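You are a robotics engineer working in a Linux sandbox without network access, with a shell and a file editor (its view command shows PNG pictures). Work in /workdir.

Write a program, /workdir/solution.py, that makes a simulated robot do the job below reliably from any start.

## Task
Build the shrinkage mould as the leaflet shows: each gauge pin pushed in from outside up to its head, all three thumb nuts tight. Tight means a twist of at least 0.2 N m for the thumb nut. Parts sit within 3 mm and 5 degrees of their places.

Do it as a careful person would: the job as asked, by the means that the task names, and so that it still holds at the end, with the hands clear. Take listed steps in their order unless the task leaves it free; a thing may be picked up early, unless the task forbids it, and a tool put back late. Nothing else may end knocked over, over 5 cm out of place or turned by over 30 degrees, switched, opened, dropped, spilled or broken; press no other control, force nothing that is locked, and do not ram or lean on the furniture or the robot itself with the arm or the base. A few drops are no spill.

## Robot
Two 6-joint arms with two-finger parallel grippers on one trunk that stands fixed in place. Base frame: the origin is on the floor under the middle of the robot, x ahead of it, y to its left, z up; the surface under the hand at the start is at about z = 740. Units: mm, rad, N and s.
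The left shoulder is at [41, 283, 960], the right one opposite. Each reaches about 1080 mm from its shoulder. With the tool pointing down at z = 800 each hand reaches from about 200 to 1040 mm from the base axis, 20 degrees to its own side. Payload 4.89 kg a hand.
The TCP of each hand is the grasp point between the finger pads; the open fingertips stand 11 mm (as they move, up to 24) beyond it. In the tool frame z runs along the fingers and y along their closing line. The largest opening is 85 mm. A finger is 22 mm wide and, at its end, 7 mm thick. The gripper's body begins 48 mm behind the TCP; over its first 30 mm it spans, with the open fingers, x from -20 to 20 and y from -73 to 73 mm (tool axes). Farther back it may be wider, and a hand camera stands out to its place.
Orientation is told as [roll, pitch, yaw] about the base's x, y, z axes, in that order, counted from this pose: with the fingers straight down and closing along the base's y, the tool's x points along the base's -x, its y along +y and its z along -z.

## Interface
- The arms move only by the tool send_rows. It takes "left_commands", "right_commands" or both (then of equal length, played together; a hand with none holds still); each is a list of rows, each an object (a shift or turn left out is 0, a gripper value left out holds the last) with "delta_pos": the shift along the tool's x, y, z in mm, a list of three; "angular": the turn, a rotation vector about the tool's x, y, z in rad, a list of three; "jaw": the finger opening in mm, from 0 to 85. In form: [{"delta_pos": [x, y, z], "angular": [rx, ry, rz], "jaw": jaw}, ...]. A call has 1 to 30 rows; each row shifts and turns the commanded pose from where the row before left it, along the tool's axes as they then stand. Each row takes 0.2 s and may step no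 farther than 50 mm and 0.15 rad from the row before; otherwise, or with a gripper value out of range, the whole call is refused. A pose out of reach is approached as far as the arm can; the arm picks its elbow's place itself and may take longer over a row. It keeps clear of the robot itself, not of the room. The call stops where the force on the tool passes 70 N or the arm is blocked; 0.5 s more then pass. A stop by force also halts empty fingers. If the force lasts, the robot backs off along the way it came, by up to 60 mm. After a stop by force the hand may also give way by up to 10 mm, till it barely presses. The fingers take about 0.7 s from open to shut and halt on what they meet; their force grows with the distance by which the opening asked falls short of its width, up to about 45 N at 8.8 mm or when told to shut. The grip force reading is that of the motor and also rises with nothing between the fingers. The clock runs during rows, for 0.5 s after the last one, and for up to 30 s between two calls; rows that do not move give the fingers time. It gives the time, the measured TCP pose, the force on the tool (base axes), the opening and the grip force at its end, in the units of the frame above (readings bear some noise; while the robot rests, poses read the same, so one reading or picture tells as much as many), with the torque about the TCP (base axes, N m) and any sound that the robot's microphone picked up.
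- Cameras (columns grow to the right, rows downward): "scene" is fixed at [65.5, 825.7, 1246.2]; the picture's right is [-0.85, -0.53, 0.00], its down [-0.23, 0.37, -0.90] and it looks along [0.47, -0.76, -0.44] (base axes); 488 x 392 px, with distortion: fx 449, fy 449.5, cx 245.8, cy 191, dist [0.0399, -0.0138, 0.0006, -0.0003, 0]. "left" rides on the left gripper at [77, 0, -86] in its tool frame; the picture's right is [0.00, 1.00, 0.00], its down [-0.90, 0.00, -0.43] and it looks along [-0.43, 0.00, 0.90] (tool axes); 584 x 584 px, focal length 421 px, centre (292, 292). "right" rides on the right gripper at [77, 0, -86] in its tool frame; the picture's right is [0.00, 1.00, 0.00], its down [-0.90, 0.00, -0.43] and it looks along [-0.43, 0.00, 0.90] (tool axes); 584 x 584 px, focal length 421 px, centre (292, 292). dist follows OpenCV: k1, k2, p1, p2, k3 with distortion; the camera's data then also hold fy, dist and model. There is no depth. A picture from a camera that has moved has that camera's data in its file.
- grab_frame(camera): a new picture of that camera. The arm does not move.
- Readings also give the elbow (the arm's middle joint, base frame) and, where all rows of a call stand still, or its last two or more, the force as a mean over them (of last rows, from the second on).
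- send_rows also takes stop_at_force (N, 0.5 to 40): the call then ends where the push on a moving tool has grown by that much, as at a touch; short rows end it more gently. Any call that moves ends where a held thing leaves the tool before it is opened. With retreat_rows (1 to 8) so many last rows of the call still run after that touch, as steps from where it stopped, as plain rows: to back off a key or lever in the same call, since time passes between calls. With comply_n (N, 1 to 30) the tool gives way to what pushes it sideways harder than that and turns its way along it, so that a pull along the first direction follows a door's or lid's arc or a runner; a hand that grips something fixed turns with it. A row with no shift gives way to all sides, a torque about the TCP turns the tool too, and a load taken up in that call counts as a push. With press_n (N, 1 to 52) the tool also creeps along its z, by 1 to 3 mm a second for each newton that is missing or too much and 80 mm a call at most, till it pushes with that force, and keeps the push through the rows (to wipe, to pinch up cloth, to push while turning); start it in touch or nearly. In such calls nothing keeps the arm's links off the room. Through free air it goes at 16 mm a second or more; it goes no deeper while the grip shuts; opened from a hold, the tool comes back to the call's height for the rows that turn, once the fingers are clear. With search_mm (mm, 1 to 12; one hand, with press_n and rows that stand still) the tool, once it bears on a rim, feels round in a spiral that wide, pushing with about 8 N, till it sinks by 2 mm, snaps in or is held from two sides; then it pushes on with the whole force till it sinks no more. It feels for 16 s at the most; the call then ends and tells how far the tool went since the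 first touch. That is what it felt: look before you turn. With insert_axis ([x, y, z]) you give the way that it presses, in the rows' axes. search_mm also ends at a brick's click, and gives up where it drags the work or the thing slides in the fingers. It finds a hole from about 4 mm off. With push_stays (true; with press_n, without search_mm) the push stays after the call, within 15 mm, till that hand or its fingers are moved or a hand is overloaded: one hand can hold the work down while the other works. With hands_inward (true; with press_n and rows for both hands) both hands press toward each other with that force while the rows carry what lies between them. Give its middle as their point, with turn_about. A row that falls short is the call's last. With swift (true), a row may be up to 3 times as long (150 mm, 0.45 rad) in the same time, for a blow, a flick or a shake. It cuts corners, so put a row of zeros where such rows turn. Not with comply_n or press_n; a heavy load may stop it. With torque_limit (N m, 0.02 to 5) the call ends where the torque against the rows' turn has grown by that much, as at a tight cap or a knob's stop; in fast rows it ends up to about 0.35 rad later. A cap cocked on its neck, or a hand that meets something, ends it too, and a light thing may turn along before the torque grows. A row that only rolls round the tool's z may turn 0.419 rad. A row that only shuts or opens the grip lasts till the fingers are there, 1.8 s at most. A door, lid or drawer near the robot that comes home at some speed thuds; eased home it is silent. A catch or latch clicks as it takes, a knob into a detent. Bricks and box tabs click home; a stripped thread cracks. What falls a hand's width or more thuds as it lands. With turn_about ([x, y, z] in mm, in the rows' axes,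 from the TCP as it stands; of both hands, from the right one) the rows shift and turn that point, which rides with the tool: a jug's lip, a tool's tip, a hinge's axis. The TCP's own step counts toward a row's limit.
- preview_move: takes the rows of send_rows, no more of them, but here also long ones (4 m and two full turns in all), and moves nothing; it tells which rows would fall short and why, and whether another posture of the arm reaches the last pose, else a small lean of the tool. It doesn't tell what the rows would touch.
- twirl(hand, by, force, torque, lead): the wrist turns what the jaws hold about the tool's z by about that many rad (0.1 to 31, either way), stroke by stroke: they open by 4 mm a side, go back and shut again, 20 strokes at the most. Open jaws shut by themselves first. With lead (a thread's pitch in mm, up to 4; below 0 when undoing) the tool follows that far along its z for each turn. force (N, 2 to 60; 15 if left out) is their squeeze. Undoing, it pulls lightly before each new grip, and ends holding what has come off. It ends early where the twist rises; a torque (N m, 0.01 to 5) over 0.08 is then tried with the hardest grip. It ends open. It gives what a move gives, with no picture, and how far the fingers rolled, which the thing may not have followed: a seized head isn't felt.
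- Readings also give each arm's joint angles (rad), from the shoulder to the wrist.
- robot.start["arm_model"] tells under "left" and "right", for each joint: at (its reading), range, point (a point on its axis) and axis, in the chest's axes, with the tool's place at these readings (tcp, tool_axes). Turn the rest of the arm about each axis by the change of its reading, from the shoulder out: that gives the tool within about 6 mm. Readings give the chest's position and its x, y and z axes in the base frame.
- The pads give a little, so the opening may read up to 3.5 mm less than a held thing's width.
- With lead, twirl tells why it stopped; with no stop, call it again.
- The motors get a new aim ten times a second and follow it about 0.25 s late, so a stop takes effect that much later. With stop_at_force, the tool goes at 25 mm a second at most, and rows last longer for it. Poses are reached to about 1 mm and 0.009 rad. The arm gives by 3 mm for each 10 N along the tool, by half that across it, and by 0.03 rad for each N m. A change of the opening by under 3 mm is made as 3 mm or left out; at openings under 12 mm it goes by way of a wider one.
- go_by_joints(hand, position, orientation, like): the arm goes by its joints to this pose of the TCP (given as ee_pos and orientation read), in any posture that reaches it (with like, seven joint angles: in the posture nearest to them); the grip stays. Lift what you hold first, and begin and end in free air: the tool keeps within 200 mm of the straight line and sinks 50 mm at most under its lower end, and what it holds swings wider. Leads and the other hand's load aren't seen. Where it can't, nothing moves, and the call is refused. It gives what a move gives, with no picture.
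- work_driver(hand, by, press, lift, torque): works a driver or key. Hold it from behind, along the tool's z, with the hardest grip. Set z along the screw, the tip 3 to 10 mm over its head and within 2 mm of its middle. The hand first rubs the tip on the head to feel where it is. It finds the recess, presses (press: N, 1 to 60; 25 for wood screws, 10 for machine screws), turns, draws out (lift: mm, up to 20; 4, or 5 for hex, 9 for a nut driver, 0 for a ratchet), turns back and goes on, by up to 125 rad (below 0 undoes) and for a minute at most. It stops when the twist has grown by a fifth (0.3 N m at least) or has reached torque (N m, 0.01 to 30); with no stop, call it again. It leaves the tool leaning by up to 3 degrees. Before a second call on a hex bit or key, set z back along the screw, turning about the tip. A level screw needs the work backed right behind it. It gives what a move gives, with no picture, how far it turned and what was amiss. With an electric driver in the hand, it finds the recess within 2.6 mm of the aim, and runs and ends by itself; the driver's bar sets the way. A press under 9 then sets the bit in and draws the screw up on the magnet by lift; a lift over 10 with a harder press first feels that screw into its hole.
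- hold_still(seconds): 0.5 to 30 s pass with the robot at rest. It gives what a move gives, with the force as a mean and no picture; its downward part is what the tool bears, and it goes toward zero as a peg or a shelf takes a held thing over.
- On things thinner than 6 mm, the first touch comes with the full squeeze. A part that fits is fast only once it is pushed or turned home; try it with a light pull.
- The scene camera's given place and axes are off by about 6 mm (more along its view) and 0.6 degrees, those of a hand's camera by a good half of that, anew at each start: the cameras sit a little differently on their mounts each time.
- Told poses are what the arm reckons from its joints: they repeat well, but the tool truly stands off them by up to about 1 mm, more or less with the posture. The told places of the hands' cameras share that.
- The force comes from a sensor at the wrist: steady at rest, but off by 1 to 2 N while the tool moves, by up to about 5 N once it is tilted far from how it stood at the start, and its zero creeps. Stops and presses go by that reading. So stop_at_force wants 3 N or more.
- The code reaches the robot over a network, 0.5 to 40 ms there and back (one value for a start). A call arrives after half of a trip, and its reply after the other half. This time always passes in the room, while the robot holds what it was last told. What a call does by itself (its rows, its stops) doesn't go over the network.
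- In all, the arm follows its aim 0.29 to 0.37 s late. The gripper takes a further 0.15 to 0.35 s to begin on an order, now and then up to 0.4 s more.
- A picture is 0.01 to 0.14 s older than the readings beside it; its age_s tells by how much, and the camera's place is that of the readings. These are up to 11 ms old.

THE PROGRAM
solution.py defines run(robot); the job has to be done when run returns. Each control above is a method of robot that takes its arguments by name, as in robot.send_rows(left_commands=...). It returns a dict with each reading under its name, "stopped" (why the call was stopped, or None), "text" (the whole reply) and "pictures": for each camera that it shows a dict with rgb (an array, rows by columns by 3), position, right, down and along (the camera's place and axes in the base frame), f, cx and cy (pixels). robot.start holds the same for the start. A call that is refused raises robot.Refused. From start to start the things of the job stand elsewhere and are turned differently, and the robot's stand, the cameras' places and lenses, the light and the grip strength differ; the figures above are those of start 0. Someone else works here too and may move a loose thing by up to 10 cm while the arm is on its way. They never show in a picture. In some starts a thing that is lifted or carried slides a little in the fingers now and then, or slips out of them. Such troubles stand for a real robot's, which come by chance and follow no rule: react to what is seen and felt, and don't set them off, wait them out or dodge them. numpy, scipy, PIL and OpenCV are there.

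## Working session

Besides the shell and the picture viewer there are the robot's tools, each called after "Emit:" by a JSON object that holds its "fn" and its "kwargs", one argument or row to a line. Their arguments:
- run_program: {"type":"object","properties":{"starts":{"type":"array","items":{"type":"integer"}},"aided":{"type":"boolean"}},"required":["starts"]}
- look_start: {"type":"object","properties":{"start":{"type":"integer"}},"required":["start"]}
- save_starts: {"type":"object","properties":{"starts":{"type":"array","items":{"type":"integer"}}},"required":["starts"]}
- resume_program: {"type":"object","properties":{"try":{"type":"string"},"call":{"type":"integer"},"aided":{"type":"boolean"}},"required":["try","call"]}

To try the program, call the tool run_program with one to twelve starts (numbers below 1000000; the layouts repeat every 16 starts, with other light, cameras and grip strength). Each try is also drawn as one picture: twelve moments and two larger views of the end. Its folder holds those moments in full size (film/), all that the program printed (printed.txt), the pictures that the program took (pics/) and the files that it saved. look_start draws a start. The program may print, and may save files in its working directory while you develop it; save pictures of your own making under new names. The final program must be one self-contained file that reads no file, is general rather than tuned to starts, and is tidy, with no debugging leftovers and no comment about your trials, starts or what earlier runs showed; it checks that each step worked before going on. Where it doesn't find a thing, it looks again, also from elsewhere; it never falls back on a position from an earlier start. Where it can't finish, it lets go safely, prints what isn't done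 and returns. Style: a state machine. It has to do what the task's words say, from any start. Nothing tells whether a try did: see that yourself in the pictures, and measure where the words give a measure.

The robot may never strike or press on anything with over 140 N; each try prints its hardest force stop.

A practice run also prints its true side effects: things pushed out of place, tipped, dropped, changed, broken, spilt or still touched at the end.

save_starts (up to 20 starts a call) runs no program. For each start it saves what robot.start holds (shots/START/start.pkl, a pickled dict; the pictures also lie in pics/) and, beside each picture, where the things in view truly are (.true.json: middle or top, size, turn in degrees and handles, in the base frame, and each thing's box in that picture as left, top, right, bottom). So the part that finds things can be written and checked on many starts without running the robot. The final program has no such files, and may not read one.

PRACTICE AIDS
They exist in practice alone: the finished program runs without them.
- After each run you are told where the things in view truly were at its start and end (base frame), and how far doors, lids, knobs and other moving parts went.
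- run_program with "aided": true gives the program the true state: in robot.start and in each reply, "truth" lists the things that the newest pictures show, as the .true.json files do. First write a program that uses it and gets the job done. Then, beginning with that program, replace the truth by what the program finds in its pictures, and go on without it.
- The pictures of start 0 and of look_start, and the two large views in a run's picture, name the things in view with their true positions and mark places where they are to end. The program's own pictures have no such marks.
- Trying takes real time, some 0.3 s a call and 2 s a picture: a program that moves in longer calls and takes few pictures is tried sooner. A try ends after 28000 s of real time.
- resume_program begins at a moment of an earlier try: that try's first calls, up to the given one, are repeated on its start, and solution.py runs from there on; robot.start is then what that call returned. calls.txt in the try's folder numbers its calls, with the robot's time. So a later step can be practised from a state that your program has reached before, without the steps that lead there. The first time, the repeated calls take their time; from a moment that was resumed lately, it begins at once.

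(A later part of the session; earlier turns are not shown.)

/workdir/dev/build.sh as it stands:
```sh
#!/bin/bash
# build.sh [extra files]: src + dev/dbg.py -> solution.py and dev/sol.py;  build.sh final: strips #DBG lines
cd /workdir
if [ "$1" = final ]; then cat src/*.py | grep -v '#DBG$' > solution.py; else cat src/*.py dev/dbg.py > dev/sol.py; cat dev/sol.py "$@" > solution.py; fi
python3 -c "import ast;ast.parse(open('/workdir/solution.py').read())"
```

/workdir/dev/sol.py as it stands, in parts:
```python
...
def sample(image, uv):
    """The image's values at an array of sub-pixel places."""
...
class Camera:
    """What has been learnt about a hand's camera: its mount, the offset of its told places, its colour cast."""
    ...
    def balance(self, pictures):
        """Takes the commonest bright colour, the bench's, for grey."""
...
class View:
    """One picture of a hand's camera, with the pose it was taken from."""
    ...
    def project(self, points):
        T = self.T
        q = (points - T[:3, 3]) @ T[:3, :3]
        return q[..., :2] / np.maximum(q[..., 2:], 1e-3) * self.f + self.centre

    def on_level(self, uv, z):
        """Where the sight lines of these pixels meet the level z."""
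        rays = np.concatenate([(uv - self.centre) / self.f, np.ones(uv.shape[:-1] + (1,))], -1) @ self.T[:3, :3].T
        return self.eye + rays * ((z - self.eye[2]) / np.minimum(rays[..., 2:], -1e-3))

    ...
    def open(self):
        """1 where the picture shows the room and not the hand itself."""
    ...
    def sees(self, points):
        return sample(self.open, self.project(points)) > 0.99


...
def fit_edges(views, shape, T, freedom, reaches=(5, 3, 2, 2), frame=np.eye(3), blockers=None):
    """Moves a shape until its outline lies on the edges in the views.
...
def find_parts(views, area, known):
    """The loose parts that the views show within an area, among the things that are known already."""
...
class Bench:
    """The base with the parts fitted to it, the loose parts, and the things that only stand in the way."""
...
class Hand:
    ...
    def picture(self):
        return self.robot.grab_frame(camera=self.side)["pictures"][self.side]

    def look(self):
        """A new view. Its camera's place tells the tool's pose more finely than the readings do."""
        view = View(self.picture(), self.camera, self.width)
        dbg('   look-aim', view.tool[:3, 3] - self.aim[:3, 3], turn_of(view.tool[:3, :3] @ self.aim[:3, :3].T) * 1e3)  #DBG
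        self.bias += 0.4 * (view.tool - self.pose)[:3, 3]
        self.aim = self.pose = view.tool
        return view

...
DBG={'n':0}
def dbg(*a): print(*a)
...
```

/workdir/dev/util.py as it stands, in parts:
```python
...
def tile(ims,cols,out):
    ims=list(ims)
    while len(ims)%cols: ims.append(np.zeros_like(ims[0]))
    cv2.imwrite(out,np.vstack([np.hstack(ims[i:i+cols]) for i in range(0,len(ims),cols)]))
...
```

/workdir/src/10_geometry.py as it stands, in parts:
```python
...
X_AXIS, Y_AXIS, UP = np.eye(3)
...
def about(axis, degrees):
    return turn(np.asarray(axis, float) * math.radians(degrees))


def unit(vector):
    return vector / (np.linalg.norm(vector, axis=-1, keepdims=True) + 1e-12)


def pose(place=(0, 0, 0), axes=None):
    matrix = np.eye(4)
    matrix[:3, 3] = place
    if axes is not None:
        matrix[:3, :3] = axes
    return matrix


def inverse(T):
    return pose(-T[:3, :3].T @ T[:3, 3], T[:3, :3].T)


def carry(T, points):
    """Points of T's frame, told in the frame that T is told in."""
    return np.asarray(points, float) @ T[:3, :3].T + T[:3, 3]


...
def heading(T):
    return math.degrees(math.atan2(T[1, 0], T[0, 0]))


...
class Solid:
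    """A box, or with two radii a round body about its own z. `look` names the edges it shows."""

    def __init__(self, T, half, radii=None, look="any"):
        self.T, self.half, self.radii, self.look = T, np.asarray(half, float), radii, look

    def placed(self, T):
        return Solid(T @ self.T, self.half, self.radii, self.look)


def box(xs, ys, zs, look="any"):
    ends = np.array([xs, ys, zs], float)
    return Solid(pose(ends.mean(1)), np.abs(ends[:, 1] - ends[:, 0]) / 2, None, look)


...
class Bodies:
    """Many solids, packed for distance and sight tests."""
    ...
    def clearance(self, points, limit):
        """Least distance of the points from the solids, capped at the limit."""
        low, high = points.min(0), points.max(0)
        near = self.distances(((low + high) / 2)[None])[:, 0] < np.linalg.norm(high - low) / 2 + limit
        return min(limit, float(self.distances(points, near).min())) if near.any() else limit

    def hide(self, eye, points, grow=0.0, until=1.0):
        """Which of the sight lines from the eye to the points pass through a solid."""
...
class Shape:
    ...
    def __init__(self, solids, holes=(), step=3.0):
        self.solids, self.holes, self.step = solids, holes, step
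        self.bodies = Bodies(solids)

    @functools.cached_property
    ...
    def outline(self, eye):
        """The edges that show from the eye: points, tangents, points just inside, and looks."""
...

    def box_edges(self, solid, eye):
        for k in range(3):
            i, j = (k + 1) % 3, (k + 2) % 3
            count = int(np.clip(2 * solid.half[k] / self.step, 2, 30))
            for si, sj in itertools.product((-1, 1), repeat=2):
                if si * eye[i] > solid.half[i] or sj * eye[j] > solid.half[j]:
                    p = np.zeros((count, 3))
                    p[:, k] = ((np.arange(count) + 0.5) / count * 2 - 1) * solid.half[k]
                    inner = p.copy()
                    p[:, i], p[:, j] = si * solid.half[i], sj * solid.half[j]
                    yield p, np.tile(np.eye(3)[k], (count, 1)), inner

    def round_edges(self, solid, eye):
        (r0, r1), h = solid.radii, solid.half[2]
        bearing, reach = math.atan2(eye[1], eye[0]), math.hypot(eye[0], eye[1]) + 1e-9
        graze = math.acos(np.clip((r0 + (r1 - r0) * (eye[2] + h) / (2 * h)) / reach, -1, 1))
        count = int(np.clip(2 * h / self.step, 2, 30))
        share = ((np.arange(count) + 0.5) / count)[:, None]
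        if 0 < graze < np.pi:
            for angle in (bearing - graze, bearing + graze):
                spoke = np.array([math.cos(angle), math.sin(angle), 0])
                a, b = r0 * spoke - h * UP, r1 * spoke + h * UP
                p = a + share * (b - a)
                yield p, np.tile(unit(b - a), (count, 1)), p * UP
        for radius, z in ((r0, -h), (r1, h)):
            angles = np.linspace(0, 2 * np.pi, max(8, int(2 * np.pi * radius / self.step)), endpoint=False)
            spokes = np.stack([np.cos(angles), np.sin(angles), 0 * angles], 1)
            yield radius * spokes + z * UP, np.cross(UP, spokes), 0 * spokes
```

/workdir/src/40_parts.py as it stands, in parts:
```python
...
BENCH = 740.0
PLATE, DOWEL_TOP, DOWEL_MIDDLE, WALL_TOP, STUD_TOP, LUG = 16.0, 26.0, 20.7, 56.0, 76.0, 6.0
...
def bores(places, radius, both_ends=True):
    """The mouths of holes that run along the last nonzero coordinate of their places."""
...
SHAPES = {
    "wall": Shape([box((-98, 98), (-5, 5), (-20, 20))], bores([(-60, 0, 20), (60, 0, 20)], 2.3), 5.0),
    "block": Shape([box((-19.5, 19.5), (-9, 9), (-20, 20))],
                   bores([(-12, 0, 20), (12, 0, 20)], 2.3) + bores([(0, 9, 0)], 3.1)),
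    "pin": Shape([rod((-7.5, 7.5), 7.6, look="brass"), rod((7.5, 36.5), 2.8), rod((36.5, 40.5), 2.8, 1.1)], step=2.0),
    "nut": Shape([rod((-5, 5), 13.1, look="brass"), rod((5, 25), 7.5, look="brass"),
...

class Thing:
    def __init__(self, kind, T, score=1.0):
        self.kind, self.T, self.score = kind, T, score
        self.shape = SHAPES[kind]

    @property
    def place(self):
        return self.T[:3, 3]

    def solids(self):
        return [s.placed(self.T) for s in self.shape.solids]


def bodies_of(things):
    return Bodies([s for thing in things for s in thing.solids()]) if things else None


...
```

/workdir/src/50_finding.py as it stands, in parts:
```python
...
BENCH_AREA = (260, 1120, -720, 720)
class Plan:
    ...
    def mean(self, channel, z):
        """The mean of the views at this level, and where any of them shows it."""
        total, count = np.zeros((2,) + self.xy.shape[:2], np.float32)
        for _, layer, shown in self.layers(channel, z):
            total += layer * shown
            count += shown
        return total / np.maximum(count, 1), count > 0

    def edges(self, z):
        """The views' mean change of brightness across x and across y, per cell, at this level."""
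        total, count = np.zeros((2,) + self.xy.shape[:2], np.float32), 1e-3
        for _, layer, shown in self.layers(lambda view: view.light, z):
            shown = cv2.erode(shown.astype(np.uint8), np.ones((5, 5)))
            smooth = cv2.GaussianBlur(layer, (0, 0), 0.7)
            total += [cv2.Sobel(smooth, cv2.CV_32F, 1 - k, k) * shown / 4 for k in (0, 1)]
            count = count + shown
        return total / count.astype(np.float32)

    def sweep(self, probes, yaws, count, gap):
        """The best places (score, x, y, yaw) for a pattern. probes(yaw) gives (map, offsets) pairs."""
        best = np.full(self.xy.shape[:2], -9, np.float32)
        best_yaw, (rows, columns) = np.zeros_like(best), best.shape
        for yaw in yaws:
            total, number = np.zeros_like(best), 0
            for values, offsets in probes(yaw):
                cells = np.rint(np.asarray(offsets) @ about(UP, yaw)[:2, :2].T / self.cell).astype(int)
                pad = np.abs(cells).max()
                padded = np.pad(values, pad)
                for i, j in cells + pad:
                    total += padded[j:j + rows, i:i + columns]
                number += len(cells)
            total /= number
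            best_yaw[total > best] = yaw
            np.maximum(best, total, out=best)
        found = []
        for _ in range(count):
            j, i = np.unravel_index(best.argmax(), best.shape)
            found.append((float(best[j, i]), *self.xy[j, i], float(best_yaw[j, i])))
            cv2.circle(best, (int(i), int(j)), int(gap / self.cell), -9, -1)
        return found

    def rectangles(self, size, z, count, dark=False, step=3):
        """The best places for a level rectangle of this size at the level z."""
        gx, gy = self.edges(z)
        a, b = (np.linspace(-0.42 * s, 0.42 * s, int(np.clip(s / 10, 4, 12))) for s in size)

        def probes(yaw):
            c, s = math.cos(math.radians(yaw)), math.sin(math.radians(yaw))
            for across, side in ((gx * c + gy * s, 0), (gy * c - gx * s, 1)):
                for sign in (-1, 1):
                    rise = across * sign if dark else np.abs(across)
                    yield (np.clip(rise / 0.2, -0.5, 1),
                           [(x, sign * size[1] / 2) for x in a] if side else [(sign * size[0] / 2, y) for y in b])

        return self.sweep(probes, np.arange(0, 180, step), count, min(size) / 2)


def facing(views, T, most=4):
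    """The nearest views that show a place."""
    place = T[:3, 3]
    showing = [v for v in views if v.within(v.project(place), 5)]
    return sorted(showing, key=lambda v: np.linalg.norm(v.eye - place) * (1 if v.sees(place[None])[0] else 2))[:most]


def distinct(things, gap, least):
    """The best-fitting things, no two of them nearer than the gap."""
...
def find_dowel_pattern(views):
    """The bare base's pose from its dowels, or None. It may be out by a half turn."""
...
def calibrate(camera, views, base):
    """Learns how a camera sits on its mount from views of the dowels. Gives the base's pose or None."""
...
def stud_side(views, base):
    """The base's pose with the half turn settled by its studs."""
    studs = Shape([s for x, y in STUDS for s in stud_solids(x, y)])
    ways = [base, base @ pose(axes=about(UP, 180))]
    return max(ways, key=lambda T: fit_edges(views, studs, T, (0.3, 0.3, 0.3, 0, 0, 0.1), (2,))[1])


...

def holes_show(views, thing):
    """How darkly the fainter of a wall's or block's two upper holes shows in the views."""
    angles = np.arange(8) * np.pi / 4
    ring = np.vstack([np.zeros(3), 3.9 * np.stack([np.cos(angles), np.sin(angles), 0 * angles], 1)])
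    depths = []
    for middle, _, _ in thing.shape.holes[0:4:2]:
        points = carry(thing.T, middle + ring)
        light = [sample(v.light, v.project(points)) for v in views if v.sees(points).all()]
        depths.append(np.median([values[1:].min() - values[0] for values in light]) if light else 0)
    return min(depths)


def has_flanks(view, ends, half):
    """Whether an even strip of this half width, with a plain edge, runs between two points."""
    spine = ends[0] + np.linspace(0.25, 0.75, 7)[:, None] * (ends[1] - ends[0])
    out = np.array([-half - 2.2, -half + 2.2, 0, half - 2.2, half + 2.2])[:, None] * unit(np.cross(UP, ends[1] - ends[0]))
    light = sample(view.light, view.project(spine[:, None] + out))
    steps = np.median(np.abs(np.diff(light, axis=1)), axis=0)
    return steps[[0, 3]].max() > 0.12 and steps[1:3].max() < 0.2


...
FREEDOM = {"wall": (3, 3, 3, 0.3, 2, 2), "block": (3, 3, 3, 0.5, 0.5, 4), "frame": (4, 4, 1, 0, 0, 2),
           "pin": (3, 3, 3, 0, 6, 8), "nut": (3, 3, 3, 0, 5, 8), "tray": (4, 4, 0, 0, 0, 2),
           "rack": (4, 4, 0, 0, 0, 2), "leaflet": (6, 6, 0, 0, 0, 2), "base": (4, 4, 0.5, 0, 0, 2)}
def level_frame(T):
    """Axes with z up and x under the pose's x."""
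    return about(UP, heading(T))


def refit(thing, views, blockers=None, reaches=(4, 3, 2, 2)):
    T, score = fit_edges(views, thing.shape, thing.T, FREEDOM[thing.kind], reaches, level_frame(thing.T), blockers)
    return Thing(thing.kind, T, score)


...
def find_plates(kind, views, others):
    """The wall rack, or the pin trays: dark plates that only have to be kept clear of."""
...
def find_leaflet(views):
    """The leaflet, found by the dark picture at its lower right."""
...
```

```bash
cd /workdir; ls runs/007_start3 | head -30; python3 - <<'E'
import cv2,numpy as np
a=cv2.imread('runs/007_start3/d005_carry.jpg'); b=cv2.imread('runs/007_start3/d008_carry.jpg')
cv2.imwrite('view/a.png',np.hstack([a,b]))
E
grep -h "look-aim" runs/007_start*/printed.txt | head -40
```

```text
calls.txt
d001_inspect.jpg
d002_carry.jpg
d003_check.jpg
d004_inspect.jpg
d005_carry.jpg
d006_check.jpg
d007_inspect.jpg
d008_carry.jpg
film
film.png
pics
printed.txt
solution.py
   look-aim [-0.39  0.2  -0.98] [-1.27  0.72  1.09]
   look-aim [-0.22 -0.03 -0.89] [-0.59  1.22  0.04]
   look-aim [-0.23  0.4  -0.01] [ 4.49 -3.69  6.62]
   look-aim [-0.25 -0.17 -0.02] [-0.24  0.67  1.61]
   look-aim [-0.68  0.03  0.1 ] [0.48 2.61 1.79]
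   look-aim [0.79 0.14 0.08] [-0.44  0.52  2.09]
   look-aim [-0.    0.08  0.16] [-1.68  0.04  0.93]
   look-aim [-0.38 -0.88  0.06] [ 1.73 -2.81  3.48]
   look-aim [0.93 0.51 0.25] [-1.69  0.65 -5.04]
   look-aim [-0.27  0.04  0.32] [-0.38  0.12  1.31]
   look-aim [-0.03  0.01  0.17] [ 4.02 -1.83  0.62]
   look-aim [-0.02  0.07  0.56] [-2.71  0.69  2.38]
   look-aim [-0.35  0.25 -0.13] [-1.03  0.74  0.89]
   look-aim [ 0.02  0.39 -0.23] [ 0.73  0.18 -0.9 ]
   look-aim [ 0.96 -0.7   0.45] [1.54 1.06 2.71]
   look-aim [ 0.22  0.01 -0.14] [-0.47  0.56  0.69]
   look-aim [-0.48 -0.   -0.27] [-4.47  3.93 -1.15]
   look-aim [ 0.27 -0.16  0.28] [ 2.62 -1.22 -1.45]
   look-aim [-0.18 -0.04  0.11] [-0.19  0.43  0.38]
   look-aim [-0.74 -0.32  0.02] [-1.6  -0.15  0.9 ]
   look-aim [0.13 0.48 0.41] [-0.04 -1.99  2.14]
   look-aim [-0.06 -0.51 -0.46] [-0.89  0.02  2.34]
   look-aim [-0.28  0.32 -0.04] [-0.55 -0.42  1.6 ]
   look-aim [ 0.06 -0.14 -0.22] [-1.31  1.06 -0.62]
   look-aim [-0.46 -0.25  0.  ] [-1.67  2.15 -1.36]
   look-aim [0.02 0.32 0.16] [ 0.3  -4.86 -1.07]
   look-aim [-0.57  0.19  0.89] [ 3.55 -2.48  2.02]
   look-aim [ 0.06  0.05 -0.07] [-1.46  0.51  0.51]
   look-aim [-0.72 -0.16  0.5 ] [ 0.09  1.22 -5.01]
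   look-aim [-0.75 -0.73 -0.12] [-5.4  -0.09  0.43]
   look-aim [ 0.35 -0.06 -0.17] [-0.7   0.45 -0.02]
   look-aim [ 0.54 -0.23  0.15] [-0.79 -1.    0.43]
   look-aim [-0.5   0.09  0.73] [-0.15  2.84 -1.42]
   look-aim [ 0.31  0.22 -0.18] [-0.16  2.98 -2.44]
   look-aim [-0.59 -0.49 -1.05] [-2.4  -4.09 -0.51]
   look-aim [0.25 0.39 0.26] [ 3.85  6.88 -0.03]
   look-aim [0.87 0.1  0.24] [-3.58 -2.15  4.33]
   look-aim [ 0.15 -0.28 -0.58] [-0.11  0.18  0.13]
   look-aim [-0.01  0.26  0.81] [5.86 0.54 4.42]
   look-aim [ 0.01 -0.17  0.05] [1.46 0.91 1.19]
```

View /workdir/view/a.png

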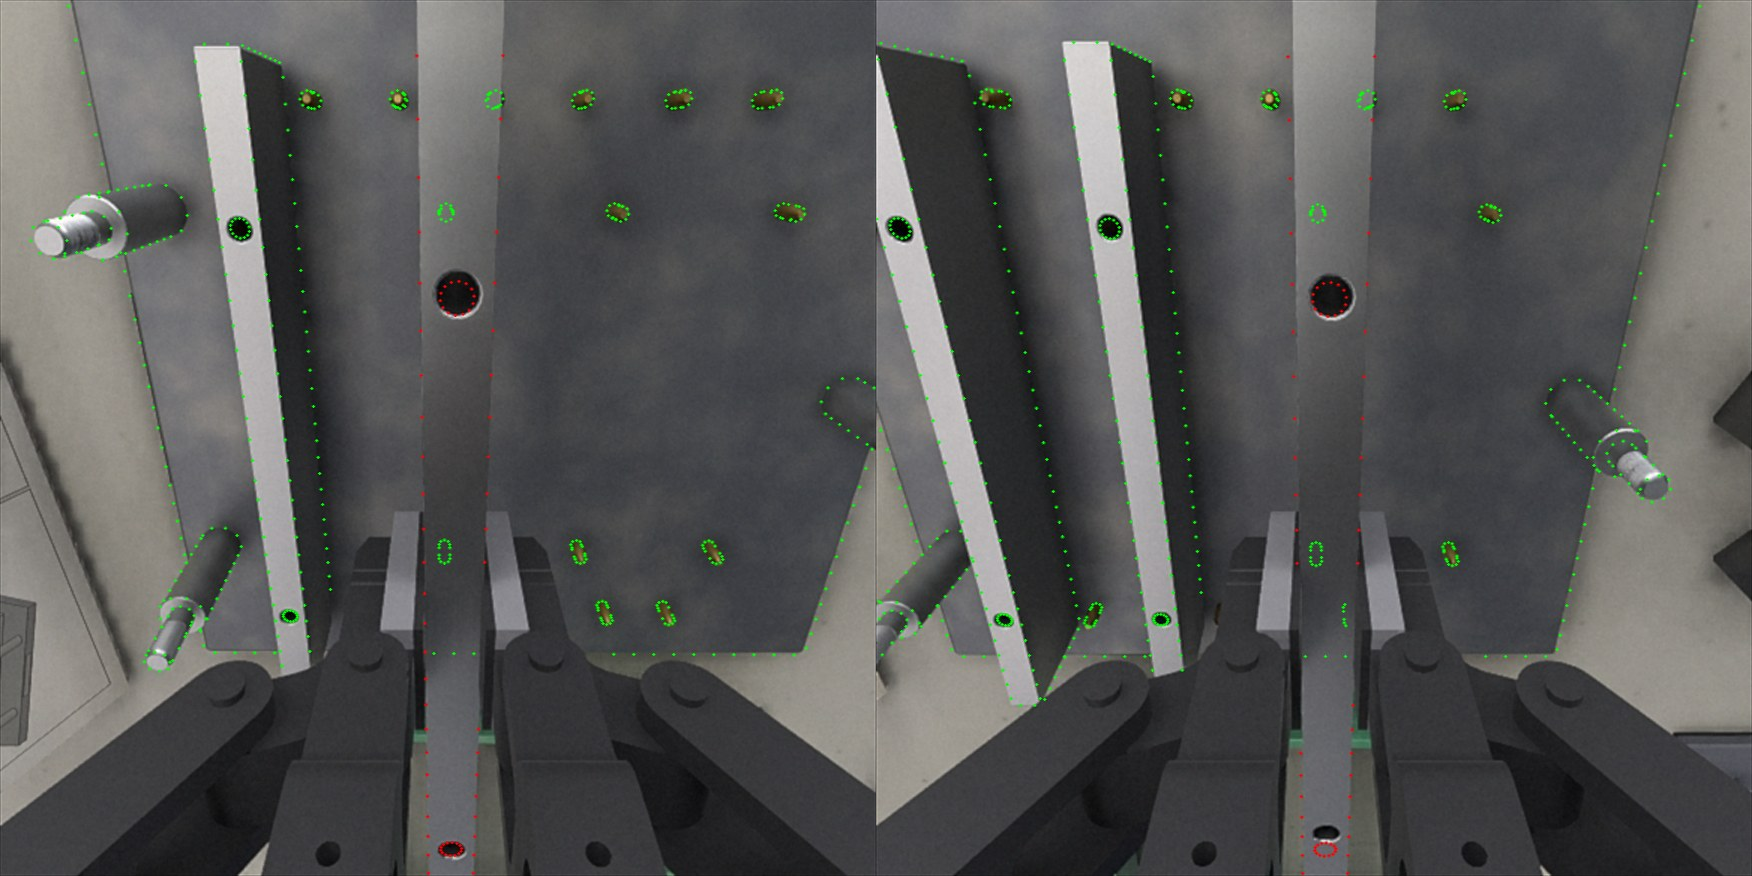

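View /workdir/runs/007_start1/film.png

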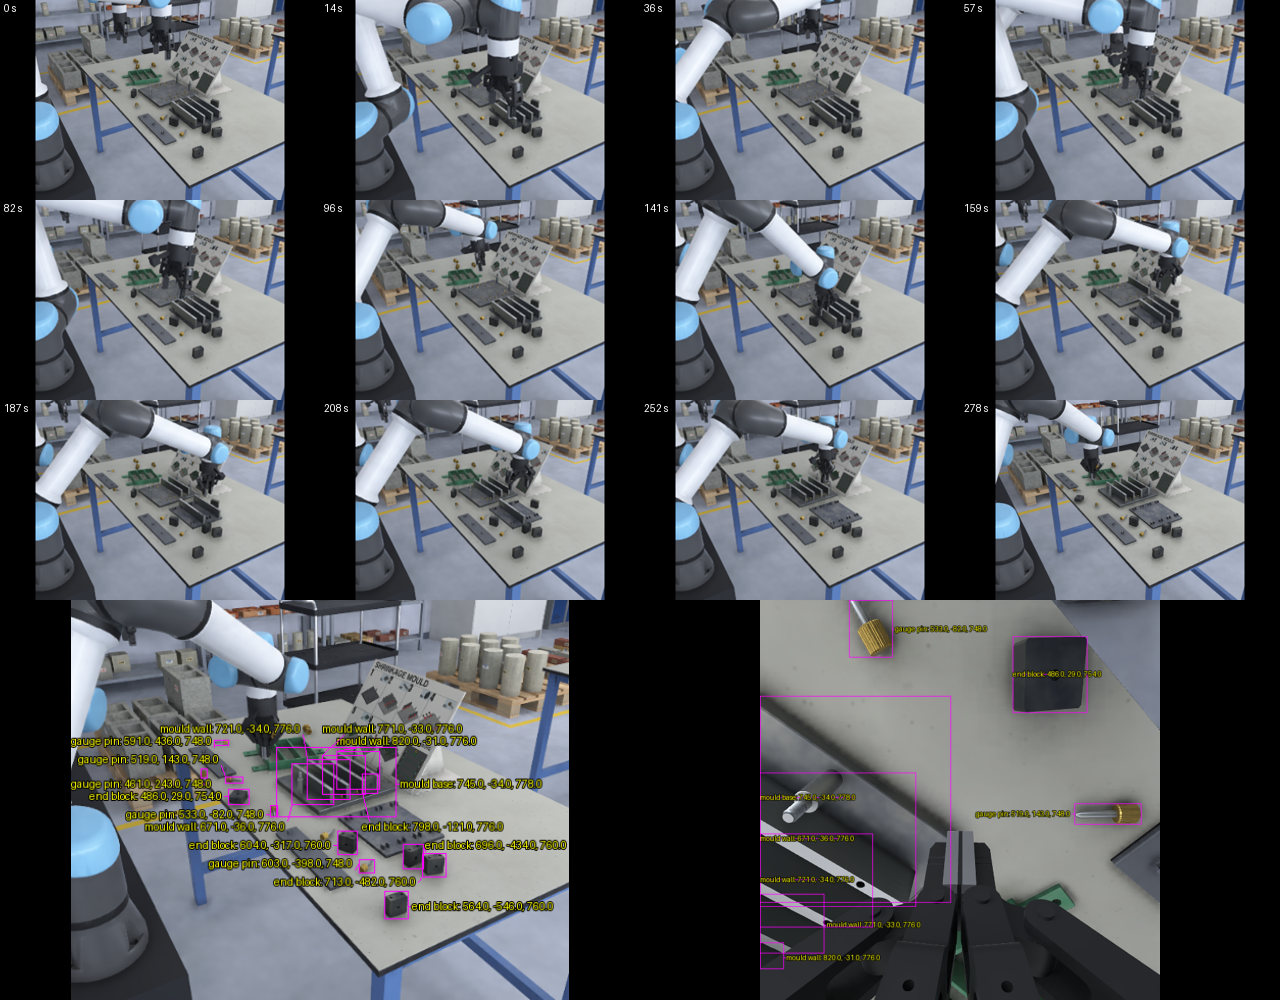

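```bash
cd /workdir; python3 - <<'E'
import cv2,numpy as np
a=cv2.imread('runs/007_start1/d013_inspect.jpg'); b=cv2.imread('runs/007_start1/d014_carry.jpg')[250:850,138:738]
cv2.imwrite('view/a.png',np.hstack([a,b]))
E
ls runs/007_start1/pics | tail -8; grep -E "seen|in hand|mould|down|check" runs/007_start1/printed.txt | head -30
```

```text
169_right.json
169_right.png
174_right.json
174_right.png
177_right.json
177_right.png
179_right.json
179_right.png
   seen 0.75 [-0.36  0.03 -0.47] yaw 0.02 rise -0.0 z 27.4
   in hand 0.69 [ 0.11  0.09 -0.06] [ 0.03 -0.41  0.05] 9.9 [ 0.6  0.1 -5.6]
   mould 0.79 [-0.34 -0.08 -0.01] 0.06
   down [-0.17 -0.4  -0.26] [-2.4 -0.8  6.2]
[check]
   check 0.80 [ 0.5  -0.23  0.04] 0.7
   -> d003_check.jpg
   seen 0.78 [-0.1  -0.49 -0.11] yaw -0.06 rise 0.1 z 27.8
   in hand 0.76 [ 0.29  0.06 -0.03] [ 0.02 -0.42  0.08] 9.9 [ 0.4  0.  -5.1]
   mould 0.70 [ 0.07  0.1  -0.01] -0.10
   down [-0.01 -0.51 -0.29] [-0.8 -0.1 -1.7]
[check]
   check 0.86 [ 0.26 -0.11  0.05] 0.6
   -> d006_check.jpg
   seen 0.76 [-0.18 -0.14  0.82] yaw -0.04 rise -0.1 z 28.3
   in hand 0.74 [0.5  0.14 0.37] [0.05 0.22 0.02] 9.9 [ 0.6  0.  -6.3]
   mould 0.66 [0.27 0.34 0.  ] 0.04
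   down [-0.44 -0.18  0.62] [-2.1 -1.9  1.8]
[check]
   check 0.80 [0.12 0.11 0.09] 0.8
   -> d009_check.jpg
   seen 0.79 [-0.08 -0.35 -0.14] yaw -0.03 rise 0.1 z 27.8
   in hand 0.74 [0.46 0.15 0.23] [0.05 0.02 0.08] 9.9 [ 0.   0.2 -5.3]
   mould 0.70 [ 0.13 -0.23  0.05] -0.06
   down [-0.12 -0.09  0.02] [-2.1 -1.8  2.5]
[check]
   check 0.84 [0.41 0.32 0.05] 0.6
   -> d012_check.jpg
   seen 0.84 [-0.38  0.26  1.  ] yaw -0.34 rise 0.2 z 20.5
   in hand 0.62 [-0.19  0.25  0.35] [-0.14 -1.3   0.15] 18.0 [ 0.5  0.5 -2.1]
```

View /workdir/view/a.png

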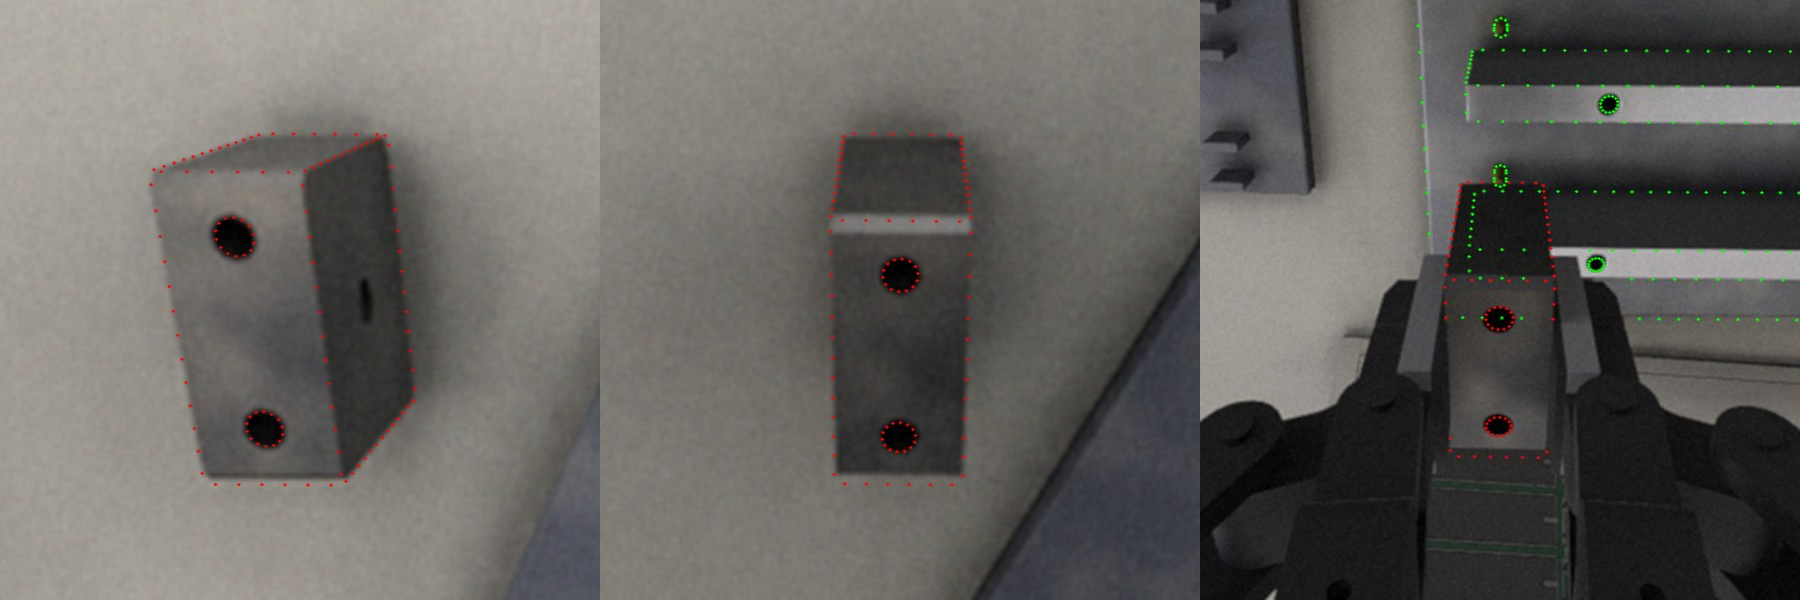

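```bash
cd /workdir; ls runs/007_start1/film; python3 - <<'E'
import cv2,numpy as np,glob
a=cv2.imread('runs/007_start1/film.png')[620:730,995:1105]
b=cv2.imread('runs/007_start1/pics/177_right.png')
c=cv2.imread('runs/007_start1/pics/179_right.png')
cv2.imwrite('view/a.png',np.hstack([cv2.resize(a,(600,600),interpolation=cv2.INTER_CUBIC)]+[cv2.resize(cv2.convertScaleAbs(i,alpha=1.6),(600,600),interpolation=cv2.INTER_CUBIC) for i in (b[170:370,100:450][:, :200] if 0 else b,c)]))
E
```

```text
00_0s.png
01_14s.png
02_36s.png
03_57s.png
04_82s.png
05_96s.png
06_141s.png
07_159s.png
08_187s.png
09_208s.png
10_252s.png
11_278s.png
```

View /workdir/view/a.png

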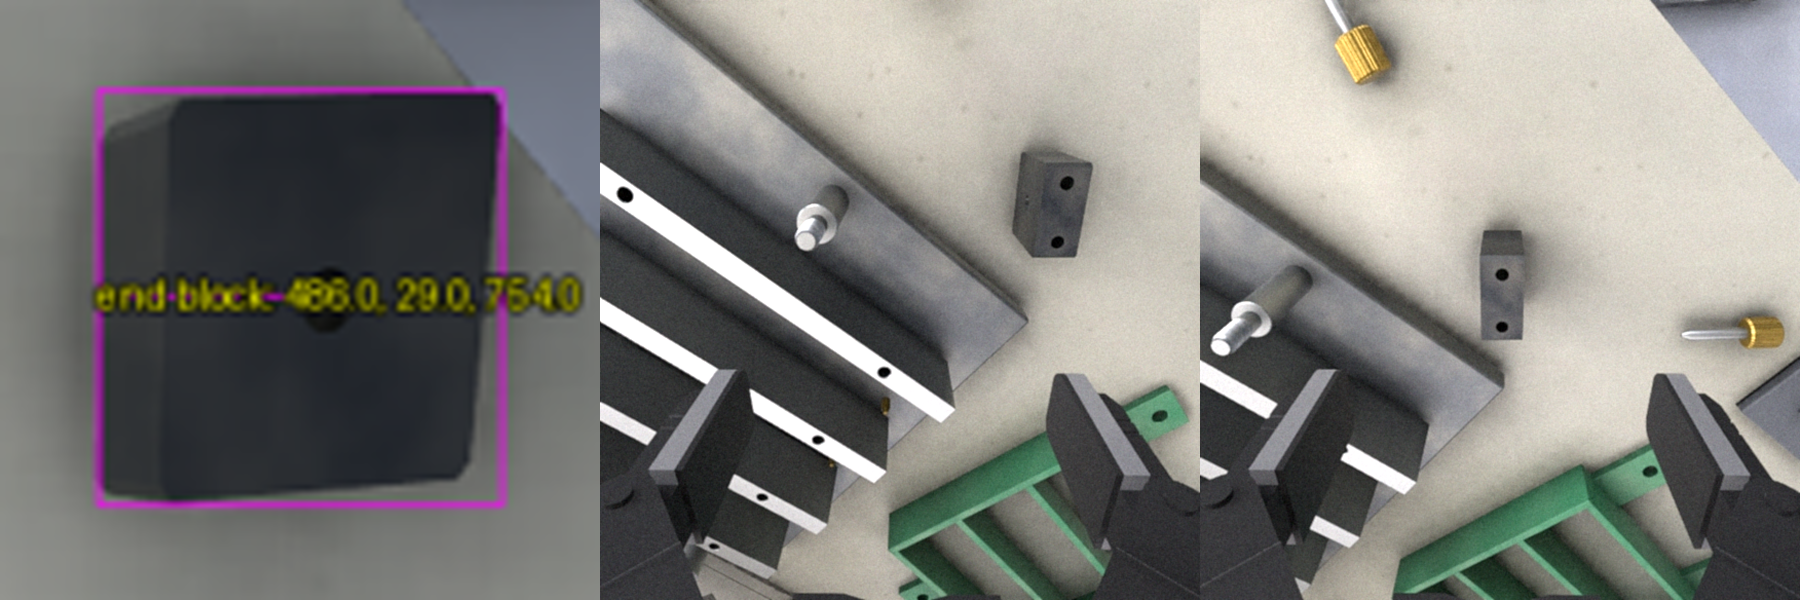

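```bash
cd /workdir
python3 - <<'E'
p='/workdir/src/10_geometry.py'; s=open(p).read()
s=s.replace('''    """A box, or with two radii a round body about its own z. `look` names the edges it shows."""

    def __init__(self, T, half, radii=None, look="any"):
        self.T, self.half, self.radii, self.look = T, np.asarray(half, float), radii, look

    def placed(self, T):
        return Solid(T @ self.T, self.half, self.radii, self.look)


def box(xs, ys, zs, look="any"):
    ends = np.array([xs, ys, zs], float)
    return Solid(pose(ends.mean(1)), np.abs(ends[:, 1] - ends[:, 0]) / 2, None, look)
''','''    """A box, maybe bevelled along its y, or with two radii a round body about its z. `look` names its edges' look."""

    def __init__(self, T, half, radii=None, look="any", bevel=0.0):
        self.T, self.half, self.radii, self.look, self.bevel = T, np.asarray(half, float), radii, look, bevel

    def placed(self, T):
        return Solid(T @ self.T, self.half, self.radii, self.look, self.bevel)


def box(xs, ys, zs, look="any", bevel=0.0):
    ends = np.array([xs, ys, zs], float)
    return Solid(pose(ends.mean(1)), np.abs(ends[:, 1] - ends[:, 0]) / 2, None, look, bevel)
''')
s=s.replace('''        self.bodies = Bodies(solids)
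''','''        self.bodies = Bodies([Solid(s.T, s.half - (s.bevel / 2, 0, s.bevel / 2), s.radii) for s in solids])
''')
a=s.index("    def box_edges"); b=s.index("    def round_edges")
s=s[:a]+'''    def box_edges(self, solid, eye):
        half, bevel = solid.half, solid.bevel
        for k in range(3):
            along, i, j = np.eye(3)[k], (k + 1) % 3, (k + 2) % 3
            count = int(np.clip(2 * half[k] / self.step, 2, 30))
            spine = ((np.arange(count)[:, None] + 0.5) / count * 2 - 1) * (half[k] - bevel) * along
            for a, b in itertools.product((np.eye(3)[i], -np.eye(3)[i]), (np.eye(3)[j], -np.eye(3)[j])):
                corner = (a + b) * half
                edges = [(corner - bevel * a, b, a + b), (corner - bevel * b, a, a + b)] if bevel and k == 1 else [(corner, a, b)]
                for place, one, other in edges:
                    if max((eye - place) @ one, (eye - place) @ other) > 0:
                        yield spine + place, np.tile(along, (count, 1)), spine

'''+s[b:]
open(p,'w').write(s)

p='/workdir/src/40_parts.py'; s=open(p).read()
s=s.replace("bores([(-60, 0, 20), (60, 0, 20)], 2.3), 5.0)","bores([(-60, 0, 20), (60, 0, 20)], 2.8), 5.0)")
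s=s.replace("box((-19.5, 19.5), (-9, 9), (-20, 20))]","box((-19.5, 19.5), (-9, 9), (-20, 20), bevel=2.0)]")
s=s.replace('''class Thing:''','''HALF_TURNS = [pose(), *(pose(axes=about(axis, 180)) for axis in (UP, X_AXIS, Y_AXIS))]


class Thing:''')
open(p,'w').write(s)

p='/workdir/src/50_finding.py'; s=open(p).read()
# drop rectangles/edges
a=s.index("    def edges(self, z):"); b=s.index("    def sweep(")
s=s[:a]+s[b:]
a=s.index("    def rectangles("); b=s.index("def facing(")
s=s[:a].rstrip()+"\n\n\n"+s[b:]
a=s.index("def holes_show("); b=s.index("def has_flanks(")
s=s[:a]+'''def holes_show(views, thing):
    """How darkly both dowel holes of a wall's or block's best-seen end show in the views."""
    angles = np.arange(8) * np.pi / 4
    ring = np.vstack([np.zeros(3), 4.0 * np.stack([np.cos(angles), np.sin(angles), 0 * angles], 1)])
    depths = np.zeros((2, 2))
    for index, (middle, normal, _) in enumerate(thing.shape.holes[:4]):
        points = carry(thing.T, middle + ring)
        light = [sample(v.light, v.project(points)) for v in views
                 if v.sees(points).all() and unit(v.eye - points[0]) @ thing.T[:3, :3] @ normal > 0.25]
        depths.flat[index] = np.median([values[1:].min() - values[0] for values in light]) if light else 0
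    return depths.min(0).max()


'''+s[b:]
s=s.replace('''def refit(thing, views, blockers=None, reaches=(4, 3, 2, 2)):
    T, score = fit_edges(views, thing.shape, thing.T, FREEDOM[thing.kind], reaches, level_frame(thing.T), blockers)
    return Thing(thing.kind, T, score)
''','''def tilt_of(T):
    """By how many degrees the most upright of a pose's axes leans."""
    return math.degrees(math.acos(min(np.abs(T[2, :3]).max(), 1)))


def refit(thing, views, blockers=None, reaches=(4, 3, 2, 2), tumbled=False):
    """The thing as the views show it, near its pose."""
    tumbled = thing.kind in ("wall", "block", "frame") and (tumbled or tilt_of(thing.T) > 2)
    freedom = (3, 3, 3, 4, 4, 4) if tumbled else FREEDOM[thing.kind]
    T, score = fit_edges(views, thing.shape, thing.T, freedom, reaches, level_frame(thing.T), blockers)
    return Thing(thing.kind, T, score)


def with_holes_placed(thing, views):
    """A block is nearly square: its holes tell which way round it lies."""
    if thing.kind != "block":
        return thing
    other = Thing("block", thing.T @ pose(axes=about(Y_AXIS, 90)), thing.score)
    lacking = [0.1 * (abs(t.T[2, 2]) > 0.8) for t in (thing, other)]
    return other if holes_show(views, other) - lacking[1] > holes_show(views, thing) - lacking[0] + 0.02 else thing


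class StrayEdges:
    """The edges in a view that no known thing accounts for, sorted by their direction."""

    DIRECTIONS = 12

    def __init__(self, view, known, area):
        self.view = view
        smooth = cv2.GaussianBlur(view.light, (0, 0), 0.8)
        gx, gy = (cv2.Sobel(smooth, cv2.CV_32F, 1 - k, k) / 8 for k in (0, 1))
        edges = cv2.Canny(*(np.int16(4000 * g) for g in (gx, gy)), 55, 110, L2gradient=True) > 0
        self.angle = np.arctan2(gx, -gy) % np.pi
        rows, columns = np.nonzero(edges & (view.open > 0))
        uv = np.c_[columns, rows].astype(float)
        angle = self.angle[rows, columns]
        kept = ~self.explained(uv, angle, known)
        self.uv, angle = uv[kept], angle[kept]
        places = view.on_level(self.uv, BENCH + 20)
        self.seeds = np.flatnonzero(((places[:, :2] > area[::2]) & (places[:, :2] < area[1::2])).all(1))
        self.gaps = np.ones((self.DIRECTIONS,) + edges.shape, np.float32)
        for index in range(self.DIRECTIONS):
            alike = np.abs(np.sin(angle - index * np.pi / self.DIRECTIONS)) < 0.3
            blank = np.ones(edges.shape, np.uint8)
            blank[rows[kept][alike], columns[kept][alike]] = 0
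            self.gaps[index] = cv2.distanceTransform(blank, cv2.DIST_L2, 3).clip(0, 99)
        self.gaps[:, view.open == 0] = np.nan

    def explained(self, uv, angle, known):
        view, everything = self.view, bodies_of(known)
        small = Bodies([s for t in known for s in t.solids() if t.kind in ("pin", "nut", "leaflet") or s.radii or not s.look])
        explained = small.hide(view.eye, view.on_level(uv, BENCH), 1.5)
        for thing in known:
            p, t, _, _ = thing.shape.outline(carry(inverse(thing.T), view.eye))
            shown = ~everything.hide(view.eye, carry(thing.T, p), -0.5, 0.98)
            a, b = (view.project(carry(thing.T, p[shown] + k * t[shown])) for k in (-4.5, 4.5))
            bearing = np.arctan2(*(b - a).T[::-1])
            for direction in np.arange(4) * np.pi / 4:
                mask = np.zeros(view.open.shape, np.uint8)
                lines = np.stack([a, b], 1)[np.abs(np.sin(bearing - direction)) < 0.75]
                cv2.polylines(mask, list(np.int32(lines.clip(-999, 999))), False, 1, 4)
                explained |= (np.abs(np.sin(angle - direction)) < 0.39) & (mask[np.int32(uv[:, 1]), np.int32(uv[:, 0])] > 0)
        return explained

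    def match(self, places, axes, half, blur):
        """For boxes in these poses: the weighted sum of the matches along their visible edges, and that of the weights."""
        view, shares = self.view, np.float32([0.12, 0.31, 0.5, 0.69, 0.88])[:, None]
        uv = np.float32(view.project(places[:, None] + (CORNERS * half) @ axes.transpose(0, 2, 1)))
        a, b = uv[:, BOX_EDGES[:, 0]], uv[:, BOX_EDGES[:, 1]]
        middles = (CORNERS[BOX_EDGES[:, 0]] + CORNERS[BOX_EDGES[:, 1]]) / 2
        eye = ((view.eye - places)[:, None] @ axes) / half
        weight = (eye * middles > 1).any(2) * np.sqrt(np.linalg.norm(b - a, axis=2))
        direction = np.rint(np.arctan2(*(b - a).T[::-1]).T * (self.DIRECTIONS / np.pi)).astype(int) % self.DIRECTIONS
        at = np.rint(a[:, :, None] + shares * (b - a)[:, :, None]).clip(0, np.array(view.open.shape[::-1]) - 1).astype(int)
        gaps = self.gaps[direction[:, :, None], at[..., 1], at[..., 0]]
        scale = np.float32(blur * view.f / np.linalg.norm(places - view.eye, axis=1))[:, None, None]
        return np.stack([(np.nan_to_num(values).sum(2) * weight).sum(1)
                         for values in (1 / (1 + (gaps / scale) ** 2), 0.3 + 0.7 * ~np.isnan(gaps))])

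    def guesses(self, half, count, dice):
        """Poses of a box, most of them lying on a face, in which one of its edges runs through a stray edge."""
        uv = self.uv[dice.choice(self.seeds, count)]
        angle = self.angle[np.int32(uv[:, 1]), np.int32(uv[:, 0])]
        faces = np.array([np.roll(np.eye(3), k, 0) for k in range(3 if half[0] < 50 else 2)])[dice.integers(0, 6, count) % (3 if half[0] < 50 else 2)]
        tilts = dice.normal(size=(count, 3)) * dice.choice([0.0, 0.0, 0.15, 0.5], (count, 1)) * np.minimum(2 * half.min() / np.roll(half, 1) + 0.15, 1)
        axes = faces @ Rotation.from_rotvec(tilts).as_matrix()
        lengths = np.ptp(CORNERS[BOX_EDGES] * half, axis=1).sum(1)
        ends = (CORNERS[BOX_EDGES[dice.choice(12, count, p=lengths / lengths.sum())]] * half) @ axes.transpose(0, 2, 1)
        rest = BENCH + np.abs(axes[:, 2]) @ half + dice.choice([0, 0, 0, 8, PLATE, PLATE, DOWEL_TOP, 40, WALL_TOP], count)
        point = ends[:, 0] + dice.random((count, 1)) * (ends[:, 1] - ends[:, 0])
        level = (rest + point[:, 2])[:, None]
        seen = self.view.on_level(uv, level)
        way = self.view.on_level(uv + np.c_[np.cos(angle), np.sin(angle)], level) - seen
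        yaw = np.arctan2(way[:, 1], way[:, 0]) - np.arctan2(*(ends[:, 1] - ends[:, 0]).T[1::-1]) + np.pi * dice.integers(0, 2, count)
        spin = Rotation.from_rotvec(yaw[:, None] * UP)
        return seen - spin.apply(point), spin.as_matrix() @ axes


CORNERS = np.array(list(itertools.product((-1.0, 1.0), repeat=3)))
BOX_EDGES = np.array([(i, j) for i, j in itertools.combinations(range(8), 2) if (CORNERS[i] != CORNERS[j]).sum() == 1])


def find_fallen(kind, views, area, known):
    """A wall or end block in any pose, found by the edges that the known things leave unexplained."""
    half, dice = SHAPES[kind].solids[0].half, np.random.default_rng(len(views))
    edges = [e for e in (StrayEdges(view, known, area) for view in views) if len(e.seeds) > 20]
    if not edges:
        return []

    def match(places, axes, blur):
        total, weight = sum(e.match(places, axes, half, blur) for e in edges)
        return total / weight

    starts = [e.guesses(half, 12000, dice) for e in edges]
    scores = np.concatenate([match(*start, 3.0) for start in starts])
    places, axes = (np.concatenate(column) for column in zip(*starts))
    for count, blur in ((600, 3.0), (400, 2.5), (250, 2.0), (150, 1.5), (100, 1.2), (100, 1.0)):
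        best = np.argsort(-scores)[:count]
        spread = blur * dice.choice([0.3, 1.0], (count, 24, 1)) * (np.arange(24) > 0)[:, None]
        shifts = dice.normal(size=(count, 24, 3)) * spread * np.maximum(half / 25, 1)
        turns = dice.normal(size=(count, 24, 3)) * spread / np.linalg.norm(half * (1 - np.eye(3)), axis=1)
        places = (places[best, None] + shifts @ axes[best].transpose(0, 2, 1)).reshape(-1, 3)
        axes = np.repeat(axes[best], 24, 0) @ Rotation.from_rotvec(turns.reshape(-1, 3)).as_matrix()
        scores = match(places, axes, blur)
        best = scores.reshape(count, 24).argmax(1) + 24 * np.arange(count)
        places, axes, scores = places[best], axes[best], scores[best]
    blockers, things = bodies_of(known), []
    for thing in distinct([Thing(kind, pose(p, a), s) for p, a, s in zip(places, axes, scores)], 3, 0.2)[:10]:
        near = facing(views, thing.T)
        fit = with_holes_placed(refit(thing, near, blockers, tumbled=True), near)
        points = carry(fit.T, fit.shape.skin)
        dbg('      fallen?', kind, '%.2f %.2f' % (thing.score, fit.score), fit.place, fit.T[2, :3], '%.1f' % min(blockers.clearance(points, 9), points[:, 2].min() - BENCH))  #DBG
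        if -3 < min(blockers.clearance(points, 9), points[:, 2].min() - BENCH) < 3:
            things.append(fit)
    return distinct(things, 17, 0.45)
''')
open(p,'w').write(s)
E
dev/build.sh; cat > dev/runpics.py <<'E'
from t1 import *
import pickle,os
def rebuild(run):
    """calibrated survey views + bench of a run (first 9+9 survey pictures, then calibration pictures)"""
    cams={h:Camera() for h in('left','right')}; V={}; P={}
    for h in cams:
        P[h]=[picture(f) for f in sorted(glob.glob(f'{run}/pics/*_{h}.png'))[1:16]]
        cams[h].balance([p['rgb'] for p in P[h][:9]]); V[h]=[View(p,cams[h],85) for p in P[h]]
    base=find_dowel_pattern(V['left'][:9]+V['right'][:9]); F={h:stud_side(V[h][9:],calibrate(cams[h],V[h],base)) for h in cams}
    mid=np.r_[np.mean([T[:2,3] for T in F.values()],0),BENCH]
    for h in cams: cams[h].offset=mid-F[h][:3,3]
    sv=[View(p,cams[h],85) for h in cams for p in P[h][:9]]
    return cams,sv,pose(mid,F['left'][:3,:3])
E
cat > dev/t5.py <<'E'
from runpics import *
cams,sv,base=rebuild('runs/006_start12')
b=Bench(); b.base=base; b.fixtures=find_leaflet(sv); b.loose=find_parts(sv,BENCH_AREA,b.things())
for kind in("rack","tray"): b.fixtures+=find_plates(kind,sv,[t for t in b.things() if t.kind in("base","frame","rack")])
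t=time.time(); r=find_fallen('wall',sv,BENCH_AREA,b.things()); print(time.time()-t,[(x.place,heading(x.T)) for x in r])
blk=[x for x in b.loose if x.kind=='block'][3]; print(blk.place)
t=time.time(); r=find_fallen('block',sv,BENCH_AREA,b.things(blk)+r); print(time.time()-t,[(x.place,heading(x.T)) for x in r])
ims=[]
for v in (sv[15],sv[16],sv[11]):
    e=StrayEdges(v,b.things(),BENCH_AREA); im=v.rgb[:,:,::-1].copy(); im[np.int32(e.uv[:,1]),np.int32(e.uv[:,0])]=(0,0,255); ims.append(im)
tile(ims,3,'view/a.png')
E
python3 dev/t5.py
```

```text
      fallen? wall 0.21 0.81 [ 683.17 -461.96  744.28] [-0.  1. -0.] -0.9
41.22344923019409 [(array([ 683.17, -461.96,  744.28]), -89.0908936983907)]
[ 630.95 -391.79  759.91]
      fallen? block 0.23 0.87 [ 630.95 -391.8   759.9 ] [-0.01 -0.    1.  ] -0.2
41.16114616394043 [(array([ 630.95, -391.8 ,  759.9 ]), 21.845101859228432)]
```

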